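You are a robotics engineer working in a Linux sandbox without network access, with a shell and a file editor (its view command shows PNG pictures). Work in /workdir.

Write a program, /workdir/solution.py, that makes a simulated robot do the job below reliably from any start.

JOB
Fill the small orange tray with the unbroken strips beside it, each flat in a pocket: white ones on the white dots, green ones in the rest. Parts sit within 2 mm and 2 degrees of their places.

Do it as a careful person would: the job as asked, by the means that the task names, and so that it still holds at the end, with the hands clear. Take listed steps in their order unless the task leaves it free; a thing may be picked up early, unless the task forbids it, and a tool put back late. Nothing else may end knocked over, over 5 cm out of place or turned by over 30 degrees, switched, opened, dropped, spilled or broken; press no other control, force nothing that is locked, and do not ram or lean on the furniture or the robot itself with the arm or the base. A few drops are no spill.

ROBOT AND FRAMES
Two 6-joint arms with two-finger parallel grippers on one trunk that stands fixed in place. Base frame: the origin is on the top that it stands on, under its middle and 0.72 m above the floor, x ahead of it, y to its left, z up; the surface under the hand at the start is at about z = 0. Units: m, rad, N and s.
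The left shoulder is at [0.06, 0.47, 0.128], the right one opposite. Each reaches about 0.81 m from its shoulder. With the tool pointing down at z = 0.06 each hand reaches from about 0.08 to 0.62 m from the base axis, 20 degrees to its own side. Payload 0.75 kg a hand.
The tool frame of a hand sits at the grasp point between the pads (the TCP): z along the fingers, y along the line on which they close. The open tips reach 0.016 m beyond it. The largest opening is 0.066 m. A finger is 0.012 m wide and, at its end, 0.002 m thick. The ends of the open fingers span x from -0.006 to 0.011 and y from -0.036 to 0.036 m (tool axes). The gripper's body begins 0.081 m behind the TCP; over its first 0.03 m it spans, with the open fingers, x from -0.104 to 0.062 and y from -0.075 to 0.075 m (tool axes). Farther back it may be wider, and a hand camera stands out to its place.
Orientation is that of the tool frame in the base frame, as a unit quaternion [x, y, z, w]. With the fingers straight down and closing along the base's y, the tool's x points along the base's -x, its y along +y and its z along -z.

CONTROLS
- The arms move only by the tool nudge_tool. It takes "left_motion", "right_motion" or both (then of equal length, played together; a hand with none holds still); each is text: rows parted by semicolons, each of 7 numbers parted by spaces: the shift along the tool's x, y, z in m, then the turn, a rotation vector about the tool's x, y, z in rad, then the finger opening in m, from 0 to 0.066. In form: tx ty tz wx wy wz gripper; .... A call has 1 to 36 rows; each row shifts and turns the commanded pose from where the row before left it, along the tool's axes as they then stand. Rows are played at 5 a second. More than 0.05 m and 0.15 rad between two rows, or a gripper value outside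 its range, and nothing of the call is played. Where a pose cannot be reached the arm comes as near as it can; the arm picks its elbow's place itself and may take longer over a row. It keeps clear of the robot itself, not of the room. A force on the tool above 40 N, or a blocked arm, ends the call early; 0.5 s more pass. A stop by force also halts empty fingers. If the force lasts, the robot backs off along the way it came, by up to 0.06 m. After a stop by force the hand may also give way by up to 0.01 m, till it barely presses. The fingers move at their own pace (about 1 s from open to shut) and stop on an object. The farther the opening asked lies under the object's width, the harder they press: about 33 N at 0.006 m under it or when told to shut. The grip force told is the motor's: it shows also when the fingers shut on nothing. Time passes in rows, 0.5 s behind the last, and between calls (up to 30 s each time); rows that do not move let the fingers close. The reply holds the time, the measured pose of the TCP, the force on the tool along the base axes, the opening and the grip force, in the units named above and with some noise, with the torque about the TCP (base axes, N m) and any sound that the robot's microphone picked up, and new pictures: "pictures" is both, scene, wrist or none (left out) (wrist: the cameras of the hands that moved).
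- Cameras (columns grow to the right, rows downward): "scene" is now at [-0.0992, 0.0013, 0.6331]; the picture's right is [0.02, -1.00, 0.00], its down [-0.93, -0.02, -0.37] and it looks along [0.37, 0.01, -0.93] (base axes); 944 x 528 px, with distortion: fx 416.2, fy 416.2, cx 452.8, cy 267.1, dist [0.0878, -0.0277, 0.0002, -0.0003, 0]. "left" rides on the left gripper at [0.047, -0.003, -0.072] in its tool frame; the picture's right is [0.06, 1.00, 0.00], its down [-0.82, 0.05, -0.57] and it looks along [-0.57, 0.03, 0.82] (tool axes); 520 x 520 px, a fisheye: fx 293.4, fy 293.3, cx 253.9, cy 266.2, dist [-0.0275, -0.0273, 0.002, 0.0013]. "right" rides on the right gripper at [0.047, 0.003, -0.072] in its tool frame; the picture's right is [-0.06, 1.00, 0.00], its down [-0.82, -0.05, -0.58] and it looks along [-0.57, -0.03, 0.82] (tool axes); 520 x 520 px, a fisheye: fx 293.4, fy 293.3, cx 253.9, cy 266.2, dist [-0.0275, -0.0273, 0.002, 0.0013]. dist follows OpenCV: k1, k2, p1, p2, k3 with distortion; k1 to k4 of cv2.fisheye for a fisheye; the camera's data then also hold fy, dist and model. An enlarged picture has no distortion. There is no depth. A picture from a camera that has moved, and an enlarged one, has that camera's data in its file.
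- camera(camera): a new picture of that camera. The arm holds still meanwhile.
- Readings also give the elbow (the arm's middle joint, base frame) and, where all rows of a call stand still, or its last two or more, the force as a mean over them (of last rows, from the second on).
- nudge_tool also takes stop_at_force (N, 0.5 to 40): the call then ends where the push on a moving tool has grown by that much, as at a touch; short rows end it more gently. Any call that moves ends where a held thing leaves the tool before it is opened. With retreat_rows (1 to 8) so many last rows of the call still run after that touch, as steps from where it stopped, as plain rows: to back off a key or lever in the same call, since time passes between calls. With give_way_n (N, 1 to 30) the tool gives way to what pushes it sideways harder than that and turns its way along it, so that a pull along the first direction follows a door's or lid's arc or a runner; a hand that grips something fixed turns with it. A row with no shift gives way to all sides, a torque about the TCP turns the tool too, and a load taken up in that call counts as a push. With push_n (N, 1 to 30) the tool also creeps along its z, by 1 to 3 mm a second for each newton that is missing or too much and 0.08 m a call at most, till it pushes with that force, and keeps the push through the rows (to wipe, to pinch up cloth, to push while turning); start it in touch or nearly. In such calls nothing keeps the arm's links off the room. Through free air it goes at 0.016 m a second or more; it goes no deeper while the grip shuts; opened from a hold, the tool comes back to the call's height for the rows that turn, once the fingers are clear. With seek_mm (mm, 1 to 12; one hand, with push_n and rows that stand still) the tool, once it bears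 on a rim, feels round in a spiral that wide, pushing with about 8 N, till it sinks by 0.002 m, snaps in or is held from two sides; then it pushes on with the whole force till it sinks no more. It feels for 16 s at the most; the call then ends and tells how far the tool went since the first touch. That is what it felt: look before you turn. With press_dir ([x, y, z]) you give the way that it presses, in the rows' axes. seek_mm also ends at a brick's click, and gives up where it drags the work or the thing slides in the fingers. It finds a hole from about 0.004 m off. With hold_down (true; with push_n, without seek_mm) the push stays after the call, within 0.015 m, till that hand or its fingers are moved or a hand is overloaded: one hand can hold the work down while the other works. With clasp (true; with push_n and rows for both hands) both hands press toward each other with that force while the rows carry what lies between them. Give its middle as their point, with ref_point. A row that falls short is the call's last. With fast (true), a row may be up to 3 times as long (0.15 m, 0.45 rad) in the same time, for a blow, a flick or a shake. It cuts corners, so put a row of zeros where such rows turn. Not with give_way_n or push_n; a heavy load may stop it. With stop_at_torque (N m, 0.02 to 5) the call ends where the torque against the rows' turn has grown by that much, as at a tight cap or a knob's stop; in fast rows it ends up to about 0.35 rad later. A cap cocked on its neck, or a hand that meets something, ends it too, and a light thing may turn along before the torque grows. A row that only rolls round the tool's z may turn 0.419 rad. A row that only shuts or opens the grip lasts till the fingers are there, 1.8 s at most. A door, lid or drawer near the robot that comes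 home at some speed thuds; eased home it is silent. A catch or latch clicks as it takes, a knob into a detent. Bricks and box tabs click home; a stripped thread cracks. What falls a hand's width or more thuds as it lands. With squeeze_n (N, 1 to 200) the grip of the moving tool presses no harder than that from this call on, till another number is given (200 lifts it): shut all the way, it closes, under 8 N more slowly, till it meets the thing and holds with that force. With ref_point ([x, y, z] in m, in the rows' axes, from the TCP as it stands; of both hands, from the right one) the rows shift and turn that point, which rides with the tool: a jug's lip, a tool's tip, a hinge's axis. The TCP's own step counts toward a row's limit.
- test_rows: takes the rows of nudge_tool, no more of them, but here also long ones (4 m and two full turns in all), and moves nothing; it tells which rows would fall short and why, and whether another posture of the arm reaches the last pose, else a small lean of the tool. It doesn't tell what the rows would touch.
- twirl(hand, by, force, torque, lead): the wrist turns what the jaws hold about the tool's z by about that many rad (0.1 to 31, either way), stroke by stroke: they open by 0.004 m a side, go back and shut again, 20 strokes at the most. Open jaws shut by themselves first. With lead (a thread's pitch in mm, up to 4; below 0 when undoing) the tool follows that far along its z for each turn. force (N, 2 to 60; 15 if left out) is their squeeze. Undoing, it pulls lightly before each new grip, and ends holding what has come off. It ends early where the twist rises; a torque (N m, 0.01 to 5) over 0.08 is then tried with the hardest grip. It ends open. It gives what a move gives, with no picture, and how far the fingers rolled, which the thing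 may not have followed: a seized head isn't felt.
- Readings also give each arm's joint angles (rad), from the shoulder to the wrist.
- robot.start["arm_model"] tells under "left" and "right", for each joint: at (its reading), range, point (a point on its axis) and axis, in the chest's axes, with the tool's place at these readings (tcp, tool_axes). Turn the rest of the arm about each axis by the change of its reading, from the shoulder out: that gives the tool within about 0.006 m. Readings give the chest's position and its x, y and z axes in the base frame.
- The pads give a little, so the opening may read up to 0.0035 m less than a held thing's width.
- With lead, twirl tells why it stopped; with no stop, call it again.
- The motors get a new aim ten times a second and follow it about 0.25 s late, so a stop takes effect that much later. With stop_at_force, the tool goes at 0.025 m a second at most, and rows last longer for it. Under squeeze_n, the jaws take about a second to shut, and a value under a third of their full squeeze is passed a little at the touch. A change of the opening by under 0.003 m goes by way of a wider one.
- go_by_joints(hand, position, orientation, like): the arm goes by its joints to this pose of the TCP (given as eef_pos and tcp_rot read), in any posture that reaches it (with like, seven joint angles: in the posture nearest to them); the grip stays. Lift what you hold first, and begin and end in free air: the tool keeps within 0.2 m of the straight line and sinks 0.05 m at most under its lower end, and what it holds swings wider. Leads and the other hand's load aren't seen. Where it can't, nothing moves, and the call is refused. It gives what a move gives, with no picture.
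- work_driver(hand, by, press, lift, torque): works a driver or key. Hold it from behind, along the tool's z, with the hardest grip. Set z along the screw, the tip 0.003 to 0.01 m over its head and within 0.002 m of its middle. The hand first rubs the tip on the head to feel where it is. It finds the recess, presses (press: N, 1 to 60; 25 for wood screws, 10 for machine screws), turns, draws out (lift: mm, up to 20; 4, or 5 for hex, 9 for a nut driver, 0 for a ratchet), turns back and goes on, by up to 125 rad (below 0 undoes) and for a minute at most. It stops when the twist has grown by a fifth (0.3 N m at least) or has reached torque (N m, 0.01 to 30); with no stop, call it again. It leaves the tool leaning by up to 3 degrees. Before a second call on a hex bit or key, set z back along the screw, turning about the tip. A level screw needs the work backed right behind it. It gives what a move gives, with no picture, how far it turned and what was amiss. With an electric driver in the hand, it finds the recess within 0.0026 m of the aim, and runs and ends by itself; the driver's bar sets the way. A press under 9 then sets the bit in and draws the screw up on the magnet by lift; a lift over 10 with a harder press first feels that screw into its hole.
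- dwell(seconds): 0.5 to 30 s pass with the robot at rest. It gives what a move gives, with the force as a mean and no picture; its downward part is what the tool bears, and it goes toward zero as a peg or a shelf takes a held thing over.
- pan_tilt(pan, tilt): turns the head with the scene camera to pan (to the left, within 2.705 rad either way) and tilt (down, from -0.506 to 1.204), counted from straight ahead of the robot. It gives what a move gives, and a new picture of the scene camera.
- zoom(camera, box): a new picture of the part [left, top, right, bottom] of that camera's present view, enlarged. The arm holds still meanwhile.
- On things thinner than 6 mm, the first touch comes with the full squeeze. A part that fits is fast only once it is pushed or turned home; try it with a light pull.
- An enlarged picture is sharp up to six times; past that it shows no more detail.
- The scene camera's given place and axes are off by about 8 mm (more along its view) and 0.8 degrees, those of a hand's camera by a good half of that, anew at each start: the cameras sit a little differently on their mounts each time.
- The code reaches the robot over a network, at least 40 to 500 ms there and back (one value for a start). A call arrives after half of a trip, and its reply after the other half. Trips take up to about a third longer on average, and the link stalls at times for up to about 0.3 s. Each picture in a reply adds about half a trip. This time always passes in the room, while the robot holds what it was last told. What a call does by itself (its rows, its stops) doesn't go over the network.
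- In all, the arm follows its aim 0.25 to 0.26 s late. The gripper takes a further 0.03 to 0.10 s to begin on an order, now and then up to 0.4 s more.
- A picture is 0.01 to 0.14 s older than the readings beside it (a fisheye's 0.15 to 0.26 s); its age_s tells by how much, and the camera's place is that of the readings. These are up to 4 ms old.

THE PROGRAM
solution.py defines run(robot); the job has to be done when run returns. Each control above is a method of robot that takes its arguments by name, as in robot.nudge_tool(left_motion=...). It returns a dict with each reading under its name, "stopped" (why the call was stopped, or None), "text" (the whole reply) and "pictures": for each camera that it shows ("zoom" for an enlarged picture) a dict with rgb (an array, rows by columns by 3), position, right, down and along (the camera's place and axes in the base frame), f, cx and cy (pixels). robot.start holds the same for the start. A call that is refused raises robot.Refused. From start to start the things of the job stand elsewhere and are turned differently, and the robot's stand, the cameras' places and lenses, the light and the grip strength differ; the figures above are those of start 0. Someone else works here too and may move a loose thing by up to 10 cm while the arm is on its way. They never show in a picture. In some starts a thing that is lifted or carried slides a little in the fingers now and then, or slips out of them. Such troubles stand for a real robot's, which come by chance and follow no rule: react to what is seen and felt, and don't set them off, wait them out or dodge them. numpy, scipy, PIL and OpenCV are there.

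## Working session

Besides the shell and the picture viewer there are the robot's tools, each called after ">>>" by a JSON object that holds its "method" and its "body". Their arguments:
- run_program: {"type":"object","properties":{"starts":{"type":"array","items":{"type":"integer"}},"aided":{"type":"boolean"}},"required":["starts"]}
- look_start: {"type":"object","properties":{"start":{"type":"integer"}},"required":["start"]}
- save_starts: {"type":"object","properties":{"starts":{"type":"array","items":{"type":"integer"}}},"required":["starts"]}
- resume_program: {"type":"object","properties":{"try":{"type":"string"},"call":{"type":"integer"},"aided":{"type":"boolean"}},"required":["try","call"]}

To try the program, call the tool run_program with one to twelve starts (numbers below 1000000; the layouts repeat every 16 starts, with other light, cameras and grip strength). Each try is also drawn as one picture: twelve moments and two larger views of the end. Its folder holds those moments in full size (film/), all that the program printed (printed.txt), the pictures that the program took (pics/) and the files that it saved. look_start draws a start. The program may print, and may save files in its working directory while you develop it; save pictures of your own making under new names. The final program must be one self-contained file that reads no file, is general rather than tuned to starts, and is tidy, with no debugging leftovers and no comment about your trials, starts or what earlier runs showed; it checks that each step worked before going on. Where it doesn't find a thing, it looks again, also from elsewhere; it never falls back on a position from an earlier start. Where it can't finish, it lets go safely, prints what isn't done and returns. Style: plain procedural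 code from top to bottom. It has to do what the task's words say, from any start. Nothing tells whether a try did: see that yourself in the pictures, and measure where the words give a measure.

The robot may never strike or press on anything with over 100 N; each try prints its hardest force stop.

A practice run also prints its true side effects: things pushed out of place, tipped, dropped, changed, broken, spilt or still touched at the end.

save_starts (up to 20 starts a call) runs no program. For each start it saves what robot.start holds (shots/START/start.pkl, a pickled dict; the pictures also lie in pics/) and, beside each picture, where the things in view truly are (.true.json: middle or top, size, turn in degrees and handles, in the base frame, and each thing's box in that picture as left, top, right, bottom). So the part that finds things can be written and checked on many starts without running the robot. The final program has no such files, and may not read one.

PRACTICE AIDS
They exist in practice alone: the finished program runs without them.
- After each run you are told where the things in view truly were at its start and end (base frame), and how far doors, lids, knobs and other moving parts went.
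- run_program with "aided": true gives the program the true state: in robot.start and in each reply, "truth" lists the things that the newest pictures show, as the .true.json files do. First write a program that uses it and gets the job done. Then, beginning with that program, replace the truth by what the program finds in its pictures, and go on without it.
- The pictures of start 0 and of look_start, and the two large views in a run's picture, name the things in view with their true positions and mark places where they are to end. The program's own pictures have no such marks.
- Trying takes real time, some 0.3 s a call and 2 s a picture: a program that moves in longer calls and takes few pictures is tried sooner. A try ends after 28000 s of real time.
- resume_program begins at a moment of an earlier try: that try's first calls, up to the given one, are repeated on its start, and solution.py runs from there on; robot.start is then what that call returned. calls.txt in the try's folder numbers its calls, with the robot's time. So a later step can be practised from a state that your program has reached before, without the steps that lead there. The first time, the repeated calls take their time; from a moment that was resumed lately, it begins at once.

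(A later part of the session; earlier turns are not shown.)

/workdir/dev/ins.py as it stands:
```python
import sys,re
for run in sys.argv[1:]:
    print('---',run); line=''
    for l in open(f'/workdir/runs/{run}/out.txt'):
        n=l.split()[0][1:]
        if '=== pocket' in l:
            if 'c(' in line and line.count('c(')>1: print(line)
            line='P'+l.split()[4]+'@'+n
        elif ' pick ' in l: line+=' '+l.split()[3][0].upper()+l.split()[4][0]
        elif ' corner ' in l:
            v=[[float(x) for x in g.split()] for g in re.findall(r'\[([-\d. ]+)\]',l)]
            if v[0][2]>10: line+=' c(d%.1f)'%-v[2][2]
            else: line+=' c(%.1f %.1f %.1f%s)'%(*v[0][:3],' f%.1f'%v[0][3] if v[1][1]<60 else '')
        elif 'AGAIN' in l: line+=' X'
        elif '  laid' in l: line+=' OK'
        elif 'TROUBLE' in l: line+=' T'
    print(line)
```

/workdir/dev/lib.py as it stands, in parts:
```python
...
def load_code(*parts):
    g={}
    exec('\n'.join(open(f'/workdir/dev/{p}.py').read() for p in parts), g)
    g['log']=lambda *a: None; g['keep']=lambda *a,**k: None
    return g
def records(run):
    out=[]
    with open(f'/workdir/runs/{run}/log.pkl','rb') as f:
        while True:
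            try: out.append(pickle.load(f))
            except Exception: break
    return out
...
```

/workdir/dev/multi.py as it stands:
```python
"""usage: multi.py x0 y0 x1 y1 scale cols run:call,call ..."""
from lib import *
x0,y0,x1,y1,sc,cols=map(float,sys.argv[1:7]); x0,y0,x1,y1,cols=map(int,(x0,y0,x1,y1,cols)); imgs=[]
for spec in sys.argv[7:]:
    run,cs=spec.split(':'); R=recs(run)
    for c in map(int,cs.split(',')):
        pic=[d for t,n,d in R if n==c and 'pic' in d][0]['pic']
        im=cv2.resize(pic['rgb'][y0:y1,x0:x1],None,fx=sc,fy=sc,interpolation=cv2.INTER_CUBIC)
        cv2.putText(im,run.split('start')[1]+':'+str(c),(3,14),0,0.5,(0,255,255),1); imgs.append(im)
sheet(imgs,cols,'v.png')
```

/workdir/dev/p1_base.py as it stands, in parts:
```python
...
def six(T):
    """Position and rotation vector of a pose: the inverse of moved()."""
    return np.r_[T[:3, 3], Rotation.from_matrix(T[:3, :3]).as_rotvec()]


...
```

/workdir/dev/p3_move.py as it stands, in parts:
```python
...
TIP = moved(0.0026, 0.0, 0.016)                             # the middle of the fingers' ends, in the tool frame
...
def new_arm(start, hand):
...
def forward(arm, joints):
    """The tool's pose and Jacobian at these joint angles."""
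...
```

>>> {"method": "run_program", "body": {"starts": [12], "aided": true}}

```text
start 12: the program ran to its end; ended at 16 s after 152 calls; force stops 0; side effects: none; picture: runs/017_start12/film.png
truly, at the start (base frame, m): marble strip middle [0.109, 0.205, 0.004], turned -88.0 degrees; marble strip middle [0.253, 0.189, 0.004], turned -112.0 degrees; marble strip middle [0.353, -0.051, 0.004], turned 6.0 degrees; marble strip middle [0.216, -0.158, 0.004], turned 11.0 degrees; marble strip middle [0.127, -0.253, 0.004], turned 6.0 degrees; marble strip middle [0.213, -0.301, 0.004], turned -6.0 degrees; marble strip middle [0.036, -0.141, 0.004], turned -2.0 degrees; marble strip middle [0.142, 0.173, 0.004], turned -90.0 degrees; marble strip middle [0.092, 0.347, 0.004], turned -84.0 degrees; marble strip middle [0.062, 0.187, 0.004], turned -87.0 degrees; marble strip middle [0.18, 0.184, 0.004], turned -85.0 degrees; marble strip middle [0.193, -0.21, 0.004], turned 0.0 degrees; marble strip middle [0.01, -0.254, 0.004], turned 3.0 degrees; marble strip middle [0.093, -0.184, 0.004], turned -5.0 degrees; marble strip middle [0.199, 0.274, 0.004], turned -108.0 degrees; laid stone strip middle [0.435, 0.232, 0.008], turned 48.0 degrees
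truly, at the end (base frame, m): marble strip middle [0.109, 0.205, 0.004], turned -88.0 degrees; marble strip middle [0.253, 0.189, 0.004], turned -112.0 degrees; marble strip middle [0.353, -0.051, 0.004], turned 6.0 degrees; marble strip middle [0.216, -0.158, 0.004], turned 11.0 degrees; marble strip middle [0.127, -0.253, 0.004], turned 6.0 degrees; marble strip middle [0.213, -0.301, 0.004], turned -6.0 degrees; marble strip middle [0.036, -0.141, 0.004], turned -2.0 degrees; marble strip middle [0.142, 0.173, 0.004], turned -90.0 degrees; marble strip middle [0.092, 0.347, 0.004], turned -84.0 degrees; marble strip middle [0.062, 0.187, 0.004], turned -87.0 degrees; marble strip middle [0.18, 0.184, 0.004], turned -85.0 degrees; marble strip middle [0.193, -0.21, 0.004], turned 0.0 degrees; marble strip middle [0.01, -0.254, 0.004], turned 3.0 degrees; marble strip middle [0.093, -0.184, 0.004], turned -5.0 degrees; marble strip middle [0.199, 0.274, 0.004], turned -108.0 degrees; small pattern tray middle [0.165, 0.005, 0.004], turned -89.0 degrees
0 0.0  10:-2.88 11:-2.85 12:-2.83 13:-2.80 14:+2.77 15:+2.74 16:+2.71 17:+2.68 18:+2.65 20:+2.59
0 0.15  10:-2.80 11:-2.77 12:-2.74 13:+2.71 14:+2.68 15:+2.65 16:+2.61 17:+2.58 18:+2.55 20:+2.48
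0 0.3  10:-2.72 11:-2.68 12:+2.65 13:+2.62 14:+2.59 15:+2.55 16:+2.52 17:+2.49 18:+2.45 20:+2.38
45 0.0  10:-2.88 11:-2.85 12:-2.83 13:-2.80 14:-2.77 15:-2.74 16:-2.71 17:+2.68 18:+2.65 20:+2.59
45 0.15  10:-2.80 11:-2.77 12:-2.74 13:-2.71 14:-2.68 15:-2.65 16:+2.62 17:+2.58 18:+2.55 20:+2.48
45 0.3  10:-2.72 11:-2.69 12:-2.66 13:-2.62 14:-2.59 15:+2.56 16:+2.52 17:+2.49 18:+2.46 20:+2.38
90 0.0  10:-2.88 11:-2.86 12:-2.83 13:-2.81 14:-2.78 15:-2.75 16:-2.72 17:+2.69 18:+2.66 20:+2.59
90 0.15  10:-2.80 11:-2.78 12:-2.75 13:-2.72 14:-2.69 15:-2.65 16:+2.62 17:+2.59 18:+2.56 20:+2.49
90 0.3  10:-2.72 11:-2.69 12:-2.66 13:-2.63 14:-2.60 15:+2.56 16:+2.53 17:+2.50 18:+2.46 20:+2.39
135 0.0  10:-2.89 11:-2.86 12:-2.84 13:-2.81 14:-2.78 15:-2.75 16:-2.72 17:+2.69 18:+2.66 20:+2.60
135 0.15  10:-2.81 11:-2.78 12:-2.75 13:-2.72 14:-2.69 15:-2.66 16:+2.63 17:+2.60 18:+2.56 20:+2.50
135 0.3  10:-2.73 11:-2.70 12:-2.67 13:-2.63 14:-2.60 15:+2.57 16:+2.53 17:+2.50 18:+2.47 20:+2.40
-90 0.0  10:-2.88 11:-2.86 12:-2.83 13:-2.81 14:-2.78 15:-2.75 16:-2.72 17:+2.69 18:+2.66 20:+2.59
-90 0.15  10:-2.80 11:-2.78 12:-2.75 13:-2.72 14:-2.69 15:-2.65 16:+2.62 17:+2.59 18:+2.56 20:+2.49
-90 0.3  10:-2.72 11:-2.69 12:-2.66 13:-2.63 14:-2.60 15:+2.56 16:+2.53 17:+2.49 18:+2.46 20:+2.39
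(0, 0.0) left hand would fall short: row 6 (row 6: the arm would meet the robot's body; short by 0.015 m and 0.0 rad; no clear posture reaches the last pose from here; it does with the tool turned by [0.122, 0.227, 0.0] rad about the base axes)
(45, 0.15) left hand would fall short: row 6 (row 6: the arm would meet the robot's body; short by 0.022 m and 0.0 rad; no clear posture reaches the last pose from here; it does with the tool turned by [0.122, 0.227, 0.035] rad about the base axes)
(90, 0.3) left hand would fall short: row 5, 6 (row 5: the arm would meet the robot's body; short by 0.004 m and 0.0 rad; no clear posture reaches the last pose from here; it does with the tool turned by [0.14, 0.227, 0.052] rad about the base axes)
(-90, 0.0) left hand would fall short: row 6 (row 6: the arm would meet the robot's body; short by 0.03 m and 0.0 rad; no clear posture reaches the last pose from here; it does with the tool turned by [0.244, 0.07, 0.0] rad about the base axes)
```

```bash
cd /workdir/dev; ls ../shots/0/pics; cat > t_lay.py <<'E'
import json,glob,numpy as np
for s in range(16):
    f=glob.glob(f'/workdir/shots/{s}/pics/*scene*.true.json')[0]
    J=json.load(open(f)); th=J if isinstance(J,list) else J.get('things',J)
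    out=[]
    for t in th:
        if t.get('name')!='marble strip': continue
        x,y=t['middle'][:2]; a=np.radians([v for k,v in t.items() if 'turn' in k][0])
        d=np.array([x-0.06,y-0.47*np.sign(y)]); r=np.hypot(*d); rel=np.degrees(np.arccos(abs(d@[np.cos(a),np.sin(a)])/r))
        if r<0.185: out.append('r%.0f/%.0f°'%(r*1e3,rel))
        r=np.hypot(x,y); rel=np.degrees(np.arccos(abs(np.array([x,y])@[np.cos(a),np.sin(a)])/r))
        if r<0.135: out.append('pole%.0f/%.0f°'%(r*1e3,rel))
    print(s,out)
E
python t_lay.py
```

```text
000_left.json
000_left.png
000_left.true.json
000_right.json
000_right.png
000_right.true.json
000_scene.json
000_scene.png
000_scene.true.jsonTraceback (most recent call last):
  File "/workdir/dev/t_lay.py", line 8, in <module>
    x,y=t['middle'][:2]; a=np.radians([v for k,v in t.items() if 'turn' in k][0])
        ~^^^^^^^^^^
KeyError: 'middle'
```

```bash
cd /workdir/dev; python ins.py 016_start{0,1,3,5,8,10,12,14} | sed 's/ c(/ (/g' | grep -E "X|T|---" | grep -v -E "^P[0-9]+@[0-9]+ T$" | cut -c1-300; cd ../runs; for s in 0 1 3 5 8 10 12 14; do echo -n "$s: "; grep -E " survey " 016_start$s/out.txt | sed -E 's/^\[([0-9]+) [0-9]+s\] survey (\[[^]]*\]) ([0-9]+) laid.*/\3 \2/' | awk '{k=$1; if(k!=p){printf "%s | ", $0}; p=k}' p=-1 | tr -s ' '; echo; done; grep -H TROUBLE 016_start*/out.txt | grep -v "within reach" | cut -c1-100
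```

```text
--- 016_start0
P2@64 Rg (d2.9) (0.2 -1.0 0.8) (0.4 0.4 1.8) (4.0 0.9 2.5 f0.2) X (0.2 0.1 -0.1) (0.3 0.7 0.6 f0.4) OK
P5@146 Rg (d1.6) (-0.0 0.2 -0.9) (-0.7 0.4 1.1 f0.6) X (0.0 0.3 0.2) (-0.5 0.1 0.4 f0.5) OK
P6@175 Rw (d3.2) (-0.1 -0.0 -0.0) (-0.7 -0.7 0.7 f-0.7) X (-0.1 0.0 0.5) (-0.2 -0.5 0.5 f-0.5) OK
P10@284 Lg (d5.4) (-0.9 0.4 1.2) (-0.9 0.4 1.2) (0.2 0.2 0.2) (-0.7 0.8 0.8 f-0.2) X (-0.0 0.3 0.6) (-0.5 0.4 0.3 f-0.1) OK
--- 016_start1
P2@67 Rg (d3.1) (4.2 2.4 3.5) X (1.2 1.0 2.1) X (0.3 0.4 0.7) (0.5 0.5 0.4 f0.7) OK
P3@102 Rw (d2.9) (3.5 1.7 2.0) X (5.3 3.6 4.2) X (0.3 0.2 -0.0) (0.7 0.5 0.1 f0.7) OK
P4@139 Lg (d2.1) (-0.1 0.1 -0.2) (-0.8 -2.3 2.7 f-2.0) X (-0.5 0.2 -0.2) (0.2 0.4 1.0) (0.4 0.8 0.3 f0.5) OK
P6@193 Rw (d3.4) (-0.0 -0.1 0.3) (-0.7 0.5 1.3 f0.3) X (-0.1 -0.1 -0.7) (0.4 0.5 0.3 f0.4) OK
P7@226 Rg (d3.0) (1.0 2.0 2.3) X (2.1 2.1 2.1) X (0.2 0.3 1.3) (0.4 -0.0 0.3 f0.4) OK
P8@271 Rw (d3.8) (-0.1 -0.0 0.2) (0.4 0.2 2.0 f0.0) X (-0.0 0.1 0.3) (-0.1 0.3 0.4 f-0.1) OK
P12@412 Lg (d2.4) (-0.1 0.3 0.4) (-2.5 0.5 1.3 f0.9) X (0.1 -0.1 -0.4) (0.0 -0.4 -0.0 f-0.4) OK
--- 016_start3
P2@64 Rg (d3.8) (1.5 0.9 3.0) X (0.1 -0.0 -0.3) (0.3 0.5 0.7 f0.8) OK
P4@114 Lg (d3.5) (-1.6 -0.0 -0.7) (0.1 0.0 -0.5) (-0.8 -0.7 2.2 f-0.0) X (-0.1 0.2 -0.3) (0.3 0.0 0.5 f0.2) OK
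P6@169 Rw (d3.9) (0.0 -0.0 0.0) (-0.3 -0.4 1.7 f0.2) X (-0.1 -0.0 0.2) (-0.1 -0.2 0.6 f0.3) OK
--- 016_start5
P0@5 Lg (d3.4) (0.2 -0.1 0.8) (-0.5 -0.6 1.5 f-0.2) X (-0.1 0.1 -0.3) (-0.7 -0.3 0.5 f-0.3) OK
P1@39 Rw (d4.3) (5.5 3.3 1.9) X (0.2 0.2 1.0) (0.5 0.7 0.5 f0.7) OK
P2@74 Rg (d3.4) (4.7 1.1 3.4) X (0.3 0.4 1.2) (0.2 0.4 0.9 f0.6) OK
P10@293 Lg (d4.8) (-1.1 0.4 1.3) (-0.2 0.6 2.4) X (-1.3 0.3 0.7) (-0.4 0.5 1.5) (-0.4 0.6 2.0) X (-1.0 0.4 0.7) (0.5 0.2 -0.2) (-0.5 0.2 0.3 f-0.3) OK
P13@437 Lw (d2.7) (0.5 2.8 2.0) X (0.2 0.5 1.4) (-0.5 0.5 0.6 f0.0) OK
--- 016_start8
P0@5 Lg (d1.7) (0.2 -0.7 -0.2) (0.7 0.5 1.2) (1.4 -0.4 2.3 f-0.4) X (-0.0 -0.2 -0.7) (-0.5 -0.5 0.3 f-0.4) OK
P2@72 Rg (d2.4) (4.6 2.0 5.8) X (0.5 -0.4 1.5) (5.4 2.8 4.8) X (0.3 0.3 0.8) (-0.7 0.2 0.9 f0.2) X (-0.0 0.2 0.6) (0.2 0.7 0.8 f0.6) OK
P3@116 Lw (d0.9) (0.3 0.1 -0.9) (-0.3 -0.5 1.8 f0.7) X (-0.0 0.1 0.1) (0.6 0.4 0.4 f0.5) OK
P4@146 Lg (d1.9) (0.1 -0.1 -1.8) (-0.4 -0.3 2.1 f0.6) X (-0.1 0.2 -0.6) (-0.1 0.6 0.6 f0.8) OK
P5@177 Rg (d3.1) (0.2 0.2 1.0) (-0.8 0.1 1.0 f-0.0) X (0.1 0.0 -0.7) (-0.8 -0.2 0.6 f-0.7) X (-0.2 0.1 0.4) (-0.8 -0.5 0.3 f-0.7) X (-0.3 -2.0 -0.9) (0.5 0.3 0.6) (-0.8 -0.6 0.3 f-0.6) OK
P6@225 Rw (d3.2) (-0.1 0.1 -0.0) (-0.4 -0.7 0.7 f0.1) X (-0.2 0.1 0.1) (0.3 -0.4 0.6 f-0.3) OK
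P8@288 Rw (d3.2) (0.0 0.1 0.1) (0.8 0.0 2.1 f-0.3) X (0.2 0.1 0.2) (0.5 0.2 0.5 f0.3) OK
P14@495 Lg (d2.6) (-0.8 0.4 -0.2) (0.0 0.3 -0.1) (-0.8 0.7 0.7 f0.6) X (0.1 -0.6 0.2) (0.3 0.4 1.2) (0.6 0.6 0.0 f0.5) OK
--- 016_start10
--- 016_start12
P5@135 Rg (d3.0) (-0.2 -0.4 -0.6) (-0.1 0.1 0.0) (-0.9 0.4 0.8 f0.3) X (-0.3 -0.4 0.2) (-0.1 0.2 0.9) (-0.1 -0.5 0.4 f-0.6) OK
--- 016_start14
P3@122 Rw (d3.5) (1.0 0.8 2.4) X (0.4 0.2 1.3) (0.5 0.6 0.2 f0.2) OK
0: 0 [156.8 4.1 9.2] | 13 [163.1 19. 32.2] | 14 [162.5 20.2 28.3] | 15 [161.9 21.3 23.5] | 
1: 0 [172.7 -1.4 1.5] | 8 [176.4 14.5 60.5] | 12 [175.5 12.9 46.6] | 14 [174.9 15.3 38.5] | 
3: 0 [165.8 4.1 18.4] | 13 [168.9 15.7 73.4] | 
5: 0 [175.5 2. 15.3] | 9 [178.3 9.3 23.9] | 12 [178.4 17.8 31. ] | 13 [178.3 18.9 27.9] | 14 [178.2 19.2 27.7] | 
8: 0 [172.1 4.6 20.8] | 8 [175.8 11. 80.9] | 13 [174.4 17.3 72.2] | 15 [173.6 19.7 63.4] | 
10: 0 [175. 0.6 -0.4] | 9 [180.3 9.6 48. ] | 14 [178.7 12.4 45.7] | 
12: 0 [165.5 -0.1 18.2] | 13 [167.6 3.7 34.8] | 
14: 0 [165.7 9.7 10.1] | 3 [167.9 16. 12.4] | 8 [170.2 19. 41.7] | 9 [170.4 18.4 41. ] | 12 [169.2 22.9 47.2] | 13 [168.5 24.1 45.8] | 14 [167.8 24.2 40. ] | 
016_start1/out.txt:[265 589s] TROUBLE the strip isn't where it was
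016_start10/out.txt:[269 531s] TROUBLE something holds the hand back
016_start14/out.txt:[106 187s] TROUBLE something holds the hand back
016_start14/out.txt:[262 470s] TROUBLE the tray has moved
016_start8/out.txt:[283 518s] TROUBLE the strip isn't where it was
016_start8/out.txt:[437 803s] TROUBLE the strip isn't where it was
```

```bash
cd /workdir/dev; sed -i "s/if t.get('name')!='marble strip': continue/if t.get('name')!='marble strip' or not any(k.startswith('middle') for k in t): continue/; s/t\['middle'\]/[v for k,v in t.items() if k.startswith('middle')][0]/" t_lay.py; python t_lay.py; cat > seg.sh <<'E'
#!/bin/bash
# seg.sh run from to
echo "--- $1"; awk -F'[][ ]' -v a=$2 -v b=$3 '($2>=a && $2<=b)' /workdir/runs/$1/out.txt | grep -v -E "check|square" | tr -s ' ' | cut -c1-${4:-150}
E
chmod +x seg.sh; ./seg.sh 016_start1 261 265; ./seg.sh 016_start8 279 283; ./seg.sh 016_start8 433 437; ./seg.sh 016_start10 262 269; ./seg.sh 016_start14 99 106; ./seg.sh 016_start14 256 262
```

```text
0 []
1 []
2 []
3 []
4 []
5 []
6 []
7 []
8 []
9 []
10 []
11 []
12 []
13 []
14 []
15 []
--- 016_start1
[262 583s] near [array([ 2. , -2. , 3089.2])]
[262 583s] free pitch [ -2.6 -39.9]
[262 583s] strip 2 [ 86.4 95.5 100. 100. ] [-0.8 0. -1.9 0. -0.1 47.8]
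[264 587s] settle [-0.1 0.9 -0.1]
[265 589s] free pitch None
[265 589s] strip 2 [ 81.8 93.2 0. 100. ] None
[265 589s] strip 1 [86.4 93.2 0. ] None
[265 589s] strip 1 [86.4 93.2 0. ] None
[265 589s] TROUBLE the strip isn't where it was
--- 016_start8
[279 506s] tray 202 (111, 109, 213, 202) [-0.4 -0.4 0.8 3.3 3.1 0.1]
[279 506s] free pitch [ -0.6 -39.1]
[279 506s] strip 2 [100. 95.5 100. 100. ] [-0.5 -0. -0.3 -0. -0.2 2. ]
[279 506s] laid 7 green [-0.5 0. -0.3 2. ]
[279 506s] === pocket 8 1
[280 506s] pick right white [ 32.1 -185.4 8. 2879.8] cost 0.21 True [29. 0. -3.3 0. -0. 0. ]
[283 518s] near [array([18., -8., 0.])]
[283 518s] TROUBLE the strip isn't where it was
--- 016_start8
[437 803s] near [array([18., -6., 0.])]
[437 803s] TROUBLE the strip isn't where it was
--- 016_start10
[262 521s] near [array([2., 2., 0.])]
[262 521s] free pitch [ 1.7 26.2]
[262 521s] strip 2 [100. 100. 100. 100.] [-0.9 -1.4 1.3 0. 0.1 -1.6]
[264 525s] settle [ 1.2 -0.3 0.7]
[265 525s] free pitch [ 0.5 10.1]
[265 525s] strip 2 [100. 100. 100. 100.] [-0.4 0.2 0.3 0. 0.2 0.5]
[265 525s] grip miss [ 0.7 -0.5 1.1]
[266 527s] settle [ 0.9 -0.5 1.1]
[267 528s] settle [-0.7 -1.1 1.5]
[268 530s] settle [2. 0.4 1.4]
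[269 531s] settle [-1.6 -1.7 -4.1]
[269 531s] TROUBLE something holds the hand back
--- 016_start14
[101 180s] free pitch [ 0.4 13.8]
[101 180s] strip 2 [ 79.5 70.5 91.7 100. ] [-0.1 -0.2 0.3 -0.1 0.1 1.8]
[101 180s] tray 293 (245, 242, 312, 293) [-0.1 -1.6 -1.6 0.1 -8. 0.5]
[101 180s] corner [-2.7 -3.7 20.1 -6.3] tilt [150.8 140.8 -35.2] grip [30.1 0.1 -2.7 0.1 -2. -1.8]
[102 182s] settle [ 1.5 2.1 -0.2]
[103 183s] settle [ 0.8 1.2 -2.6]
[104 185s] settle [-1.3 -0.5 -2.3]
[105 186s] settle [-1.3 0.3 1.1]
[106 187s] settle [-0.9 0.1 2.7]
[106 187s] TROUBLE something holds the hand back
--- 016_start14
[257 455s] gap 0.0134
[262 470s] free pitch [0.3 8.3]
[262 470s] strip 2 [ 81.8 79.5 100. 100. ] [-0.1 -0.1 0.2 -0. 0.1 3.1]
[262 470s] tray 122 (87, 87, 159, 122) [24.5 1.1 1.2 0.4 5.5 0.9]
[262 470s] corner [-17.3 20.1 20.7 17.6] tilt [146.4 120.8 -34. ] grip [29.6 -0. -3.5 0. -2.5 -3.1]
[262 470s] TROUBLE the tray has moved
```

```bash
cd /workdir/dev; head -c 500 ../shots/0/pics/000_scene.true.json; echo; python - <<'E'
from lib import *
globals().update(load_code('p1_base'))
import re
D=[];C={}
for s in (0,1,3,5,8,10,12,14):
    for t,n,d in records(f'016_start{s}'):
        if t=='wtray' and d['reach']>0.1: D.append(six(inv(d['guess'])@d['T'])*1e3)
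    p=None;k=0
    for l in open(f'/workdir/runs/016_start{s}/out.txt'):
        if '=== pocket' in l: p=int(l.split()[4]);k=0
        if '    tray ' in l: C.setdefault((p,k>0),[]).append(int(l.split()[3])); k+=1
D=np.array(D); print(np.sort(np.abs(D),0)[-8:])
print([(p,min(C[p,False]),min(C[p,True])) for p in range(15)])
E
python multi.py 100 0 420 400 1.5 3 016_start1:262,265 016_start14:262 && cp v.png v1.png
```

```text
{"time_s": 0.0, "things": [{"name": "marble strip", "centre": [0.242, 0.216, 0.004], "size": [0.072, 0.014, 0.008], "yaw": -101.0, "tilt": 0, "foot_top_z": [0.0, 0.008], "box": [309, 215, 354, 233]}, {"name": "marble strip", "centre": [0.172, 0.204, 0.004], "size": [0.072, 0.014, 0.008], "yaw": -95.0, "tilt": 0, "foot_top_z": [0.0, 0.008], "box": [309, 255, 357, 270]}, {"name": "marble strip", "centre": [0.254, -0.153, 0.004], "size": [0.072, 0.014, 0.008], "yaw": -19.0, "tilt": 0, "foot_top_z":
[[ 2.5  3.   1.7  8.6  8.9  3.4]
 [ 2.7  3.4  1.7  8.7  9.   3.4]
 [ 2.7  3.5  1.7  9.2  9.5  3.5]
 [ 2.9  3.5  1.9  9.4  9.6  3.8]
 [ 2.9  3.7  2.   9.4 10.   3.9]
 [ 3.1  4.2  2.   9.6 10.4  4.6]
 [ 4.7  5.8  2.1 10.8 10.8  4.8]
 [24.5  6.1  2.5 11.5 11.5  5. ]]
[(0, 523, 242), (1, 503, 247), (2, 319, 236), (3, 292, 211), (4, 244, 161), (5, 253, 106), (6, 259, 126), (7, 226, 136), (8, 122, 118), (9, 167, 93), (10, 239, 140), (11, 221, 116), (12, 190, 115), (13, 174, 109), (14, 170, 101)]
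```

View /workdir/dev/v1.png

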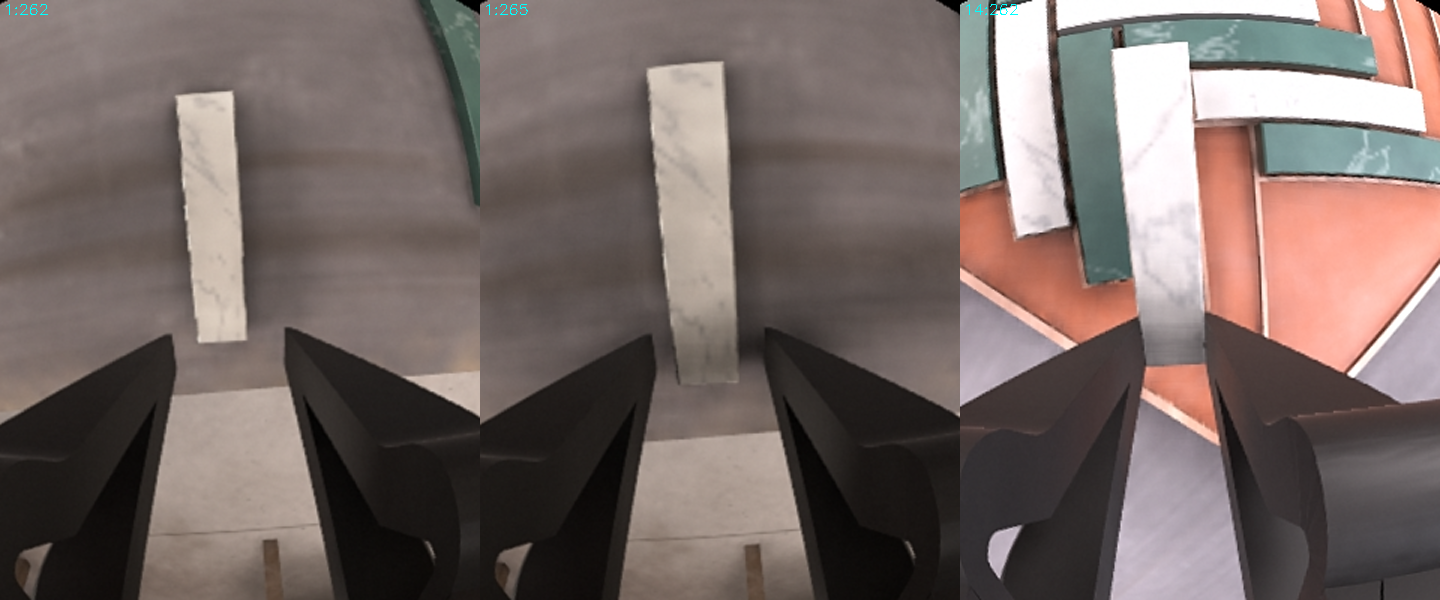

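```bash
cd /workdir/dev; sed -i "s/startswith('middle')/startswith('centre')/g; s/if 'turn' in k/if 'yaw' in k/" t_lay.py; python t_lay.py | tr '\n' ' '; echo; python - <<'E'
from lib import *
globals().update(load_code('p1_base','p2_see','p2_tray','p3_move'))
for s,a,b in ((1,78,96),(8,84,104)):
    st=pickle.load(open(f'/workdir/shots/{s}/start.pkl','rb')); arms={h:new_arm(st,h) for h in ('left','right')}
    print('---',s)
    for t,n,d in records(f'016_start{s}'):
        if t=='travel' and a<=n<=b:
            arm=arms[d['hand']]; P=lambda q:(forward(arm,q)[0]@TIP)[:3,3]*1e3
            print(n,'T' if d['touching'] else ' ','move',P(d['way'][-1])-P(d['way'][0]),'miss',P(d['read'])-P(d['way'][-1]),'dq',((d['way'][-1]-d['way'][0])*1e3)[:3],'qmiss',((d['read']-d['way'][-1])*1e3)[:3],'lead',d['lead'][:3],'b',d['bias'][:3]*1e3,'f',d['friction'][:3]*1e3)
E
```

```text
0 ['pole100/5°'] 1 ['pole133/84°', 'r137/30°', 'r174/86°'] 2 ['r129/16°'] 3 ['r143/16°', 'r156/41°'] 4 ['r131/26°', 'r184/82°'] 5 ['pole117/13°', 'r178/4°', 'r169/74°'] 6 ['pole131/80°', 'pole119/12°'] 7 ['r150/16°'] 8 ['pole119/54°'] 9 ['pole102/21°', 'pole117/79°', 'r127/3°'] 10 ['r157/85°'] 11 ['r174/3°'] 12 ['r127/9°'] 13 ['r182/68°', 'r144/10°', 'pole98/17°'] 14 ['pole125/7°', 'r150/89°'] 15 ['r149/28°'] 
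--- 1
78   move [-81.6 228.1 -10.4] miss [-0.9 -0.7 -0.4] dq [  433.9   711.5 -1130.4] qmiss [ 0.7 -3.6  8. ] lead [1. 1. 1.] b [-0.   4.8 -3.9] f [ 2.8 11.1  7.5]
80   move [  0.8   1.1 -12.8] miss [-0.2  2.6  0.5] dq [-0.9 14.4 15.9] qmiss [  1.6   6.2 -13.8] lead [-0.4  1.   1. ] b [-0.4  6.6 -7.9] f [ 2.8 11.9  5.9]
81   move [ 0.2 -2.6 -0.5] miss [-0.3  0.4 -3.6] dq [-1.6 -6.2 13.8] qmiss [0.4 5.4 2. ] lead [-0.8 -1.   1. ] b [-0.4  3.5 -2.9] f [ 2.8 10.6  7.9]
82   move [ 0.3 -0.4  3.6] miss [-0.1  1.5  0.7] dq [-0.4 -5.4 -2. ] qmiss [ 0.8 -3.6  3.4] lead [-0.2 -1.  -1. ] b [-0.4  0.8 -3.9] f [ 2.8 11.7  7.5]
83 T move [-0.2  6.1 -7.7] miss [1.2 1.3 5. ] dq [  2.8  46.5 -61. ] qmiss [ -2.2  -3.4 -11.4] lead [ 1.  1. -1.] b [-0.4  2.6 -5.6] f [ 2.8 11.   8.2]
85   move [-1.  -4.7  6.6] miss [-0.1 -0.3 -1.5] dq [  0.3 -23.2  22.6] qmiss [-0.7  2.   1.2] lead [ 0.1 -1.   1. ] b [-0.4  2.6 -5.6] f [ 2.8 11.   8.2]
86   move [ 0.3 -3.8 -3. ] miss [-0.8  1.  -1.1] dq [ -1.3 -17.8  43.8] qmiss [ 1.5  4.1 -4.2] lead [-0.6 -1.   1. ] b [-0.4  1.6 -6.2] f [ 2.8 11.4  7.9]
87   move [ 0.8 -1.   1.1] miss [-0.8  1.1  1.7] dq [-1.5 -4.1  4.2] qmiss [ 1.6 -1.1 -4.1] lead [-0.7 -1.   1. ] b [-0.4 -0.5 -4.1] f [ 2.8 12.2  8.8]
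88   move [ 0.8 -1.1 -1.7] miss [-0.8  0.2  0.9] dq [-1.6  1.1  4.1] qmiss [ 2.  -1.  -1.2] lead [-0.8  0.6  1. ] b [-0.4  0.1 -2. ] f [ 2.8 12.   9.6]
89 T move [ 0.5  7.4 -9. ] miss [ 0.8 -0.3  4.8] dq [  1.5  45.  -55.1] qmiss [-2.6 -7.5 -2.2] lead [ 0.8  1.  -1. ] b [-0.4  0.1 -1.4] f [ 2.8 12.   9.8]
91   move [-0.  -1.5  7.9] miss [0.5 0.8 1.2] dq [ 0.5 -9.6 -8. ] qmiss [-0.4  2.2 -8.3] lead [ 0.3 -1.  -1. ] b [-0.4  0.1 -1.4] f [ 2.8 12.   9.8]
92   move [-0.3 -4.8 -5.7] miss [-0.8 -0.1 -1.8] dq [ -1.6 -18.6  54.6] qmiss [ 1.5 -0.8  7.6] lead [-0.8 -1.   1. ] b [-0.4 -1.   2.7] f [ 2.8 12.4  8.2]
93   move [0.8 0.1 1.8] miss [-0.9 -0.7  0.6] dq [-1.5  0.8 -7.6] qmiss [ 1.6 -1.4  1. ] lead [-0.7  0.4 -1. ] b [-0.4 -0.6 -1. ] f [ 2.8 12.3  6.6]
94   move [ 0.9  0.7 -0.6] miss [-0.5  0.4  1. ] dq [-1.6  1.4 -1. ] qmiss [ 1.2 -0.5 -2.5] lead [-0.8  0.7 -0.5] b [-0.4 -0.6 -1.6] f [ 2.8 12.3  6.9]
95 T move [  0.1   7.2 -10.1] miss [ 0.6 -1.   4.2] dq [  2.5  46.1 -53.6] qmiss [-1.8 -5.9 -2.6] lead [ 1.  1. -1.] b [-0.4 -0.6 -1.6] f [ 2.8 12.3  6.9]
--- 8
84   move [-82.3 268.9  -8. ] miss [-2.3 -2.5  1.6] dq [  489.9   825.5 -1308.2] qmiss [  3.4 -12.6  18.7] lead [1. 1. 1.] b [ 1.7 -1.2  5.7] f [ 5.   8.4 11.4]
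86   move [  0.9  -0.6 -17.1] miss [-1.7 -1.4 -2.5] dq [-5.3 12.6 33.7] qmiss [ 2.1  5.6 -1.1] lead [-1.  1.  1.] b [-0.   3.8  0.7] f [ 4.3 10.4  9.4]
87   move [1.7 1.4 2.5] miss [ 0.2 -0.2 -2.9] dq [-2.1 -5.6  1.1] qmiss [0.5 3.3 3.9] lead [-1.  -1.   0.6] b [-1.1  1.   1.3] f [4.8 9.3 9.6]
88   move [-0.2  0.2  2.9] miss [0.3 2.2 1.7] dq [-0.5 -3.3 -3.9] qmiss [  0.2   2.3 -10.9] lead [-0.3 -1.  -1. ] b [-1.3 -0.6  1.3] f [ 4.9 10.   9.6]
89   move [-0.3 -2.2 -1.7] miss [-0.   0.2 -2.5] dq [-0.2 -2.3 10.9] qmiss [0.1 4.  1.1] lead [-0.1 -1.   1. ] b [-1.3 -1.8  6.3] f [ 4.9 10.4  7.6]
90   move [ 0.  -0.2  2.5] miss [-0.1  0.1 -0.8] dq [-0.1 -4.  -1.1] qmiss [-0.2  4.7 -5.9] lead [-0.  -1.  -0.6] b [-1.3 -3.8  5.7] f [ 4.9 11.2  7.4]
91 T move [-0.5  7.9 -6.1] miss [2.4 0.9 7.2] dq [  4.   40.3 -56.3] qmiss [ -3.5  -4.2 -16.7] lead [ 1.  1. -1.] b [-1.3 -6.1  5.7] f [ 4.9 12.2  7.4]
93   move [-1.5 -4.8  4.1] miss [ 0.1 -0.7  2.5] dq [  0.9 -24.4  32.9] qmiss [-0.4 -2.8 -2.9] lead [ 0.5 -1.   1. ] b [-1.3 -6.1  5.7] f [ 4.9 12.2  7.4]
94   move [ 0.  -3.7 -7. ] miss [ 0.4 -0.3 -1.2] dq [ -1.5 -14.6  51.2] qmiss [-0.9 -2.3  8.2] lead [-0.8 -1.   1. ] b [-1.3 -4.7  7.1] f [ 4.9 11.6  8. ]
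95 T move [-0.9  8.2 -6.7] miss [ 1.7 -1.5  4. ] dq [  4.7  48.1 -68.5] qmiss [-3.  -5.  -3.3] lead [ 1.  1. -1.] b [-1.3 -3.5  3. ] f [ 4.9 11.1  6.3]
97 T move [-0.9  5.  -2. ] miss [2.2 1.  5.5] dq [  3.5  22.  -35.9] qmiss [-4.2 -8.  -4.2] lead [ 1.  1. -1.] b [-1.3 -3.5  3. ] f [ 4.9 11.1  6.3]
99   move [-1.4 -6.   5.1] miss [-0.1 -0.7  0.9] dq [  0.5 -29.6  39.8] qmiss [ 0.3 -5.2  6.7] lead [ 0.2 -1.   1. ] b [-1.3 -3.5  3. ] f [ 4.9 11.1  6.3]
100   move [ 0.3 -3.7 -5.4] miss [ 1.3 -0.4  0.7] dq [ -2.4 -12.8  42.6] qmiss [-2.8  2.1 -5.9] lead [-1. -1.  1.] b [-1.3 -0.9 -0.3] f [ 4.9 10.1  5. ]
101   move [-1.3  0.4 -0.7] miss [ 1.3 -0.1  1. ] dq [ 2.8 -2.1  5.9] qmiss [-2.5  0.5 -4.1] lead [ 1. -1.  1.] b [ 0.1 -2.   2.6] f [ 4.3 10.5  6.2]
102 T move [-1.9  8.  -9.9] miss [ 0.4 -0.2  3.9] dq [  6.4  46.8 -55.9] qmiss [ -0.1   0.3 -13.4] lead [ 1.  1. -1.] b [ 1.3 -2.2  4.7] f [ 4.8 10.6  7. ]
104 T move [ 0.1 -0.6 -3.3] miss [0.8 0.4 4.1] dq [ -27.3 -186.5  357. ] qmiss [  0.4 -11.8   7.8] lead [-1. -1.  1.] b [ 1.3 -2.2  4.7] f [ 4.8 10.6  7. ]
```

```bash
cd /workdir/runs; grep -H " pick " 016_start*/out.txt | grep False | sed 's/016_start//; s/\/out.txt//' | tr -s ' ' | cut -c1-140
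```

```text
0:[366 752s] pick right white [ 28.8 -145.9 8. 104.7] cost 2.23 False [29. 0. -3.3 0. -0. 0. ]
0:[421 866s] pick left green [ 8.8 100.1 8. -1623.2] cost 1.83 False [ -24. 0. -3.3 0. -150. 0. ]
1:[389 856s] pick left green [ -27.3 140.6 8. -1623.2] cost 1.26 False [-24. 0. -3.3 0. -0. 0. ]
10:[235 448s] pick left green [ 179. 162.6 8. -1570.8] cost 2.06 False [29. 0. -3.3 0. -0. 0. ]
14:[303 545s] pick left green [ 265.7 333.7 8. -1570.8] cost 2.17 False [29. 0. -3.3 0. -0. 0. ]
14:[402 741s] pick left green [ -20.3 129.7 8. -1518.4] cost 1.25 False [-24. 0. -3.3 0. -0. 0. ]
14:[447 825s] pick left white [ -26.3 287.7 8. -1466.1] cost 1.28 False [-24. 0. -3.3 0. -0. 0. ]
5:[247 440s] pick left green [ 135.5 302. 8. -1256.6] cost 2.14 False [29. 0. -3.3 0. -0. 0. ]
5:[365 662s] pick left green [ 23.5 114. 8. -1466.1] cost 1.81 False [ -24. 0. -3.3 0. -150. 0. ]
5:[411 747s] pick right white [ 15.5 -190. 8. 3089.2] cost 2.23 False [29. 0. -3.3 0. -0. 0. ]
8:[432 779s] pick right white [ 16.1 -119.4 8. 2565.6] cost 2.83 False [ 29. 0. -3.3 0. -150. 0. ]
8:[445 814s] pick right white [ 16.1 -121.4 8. -576. ] cost 2.26 False [29. 0. -3.3 0. -0. 0. ]
```

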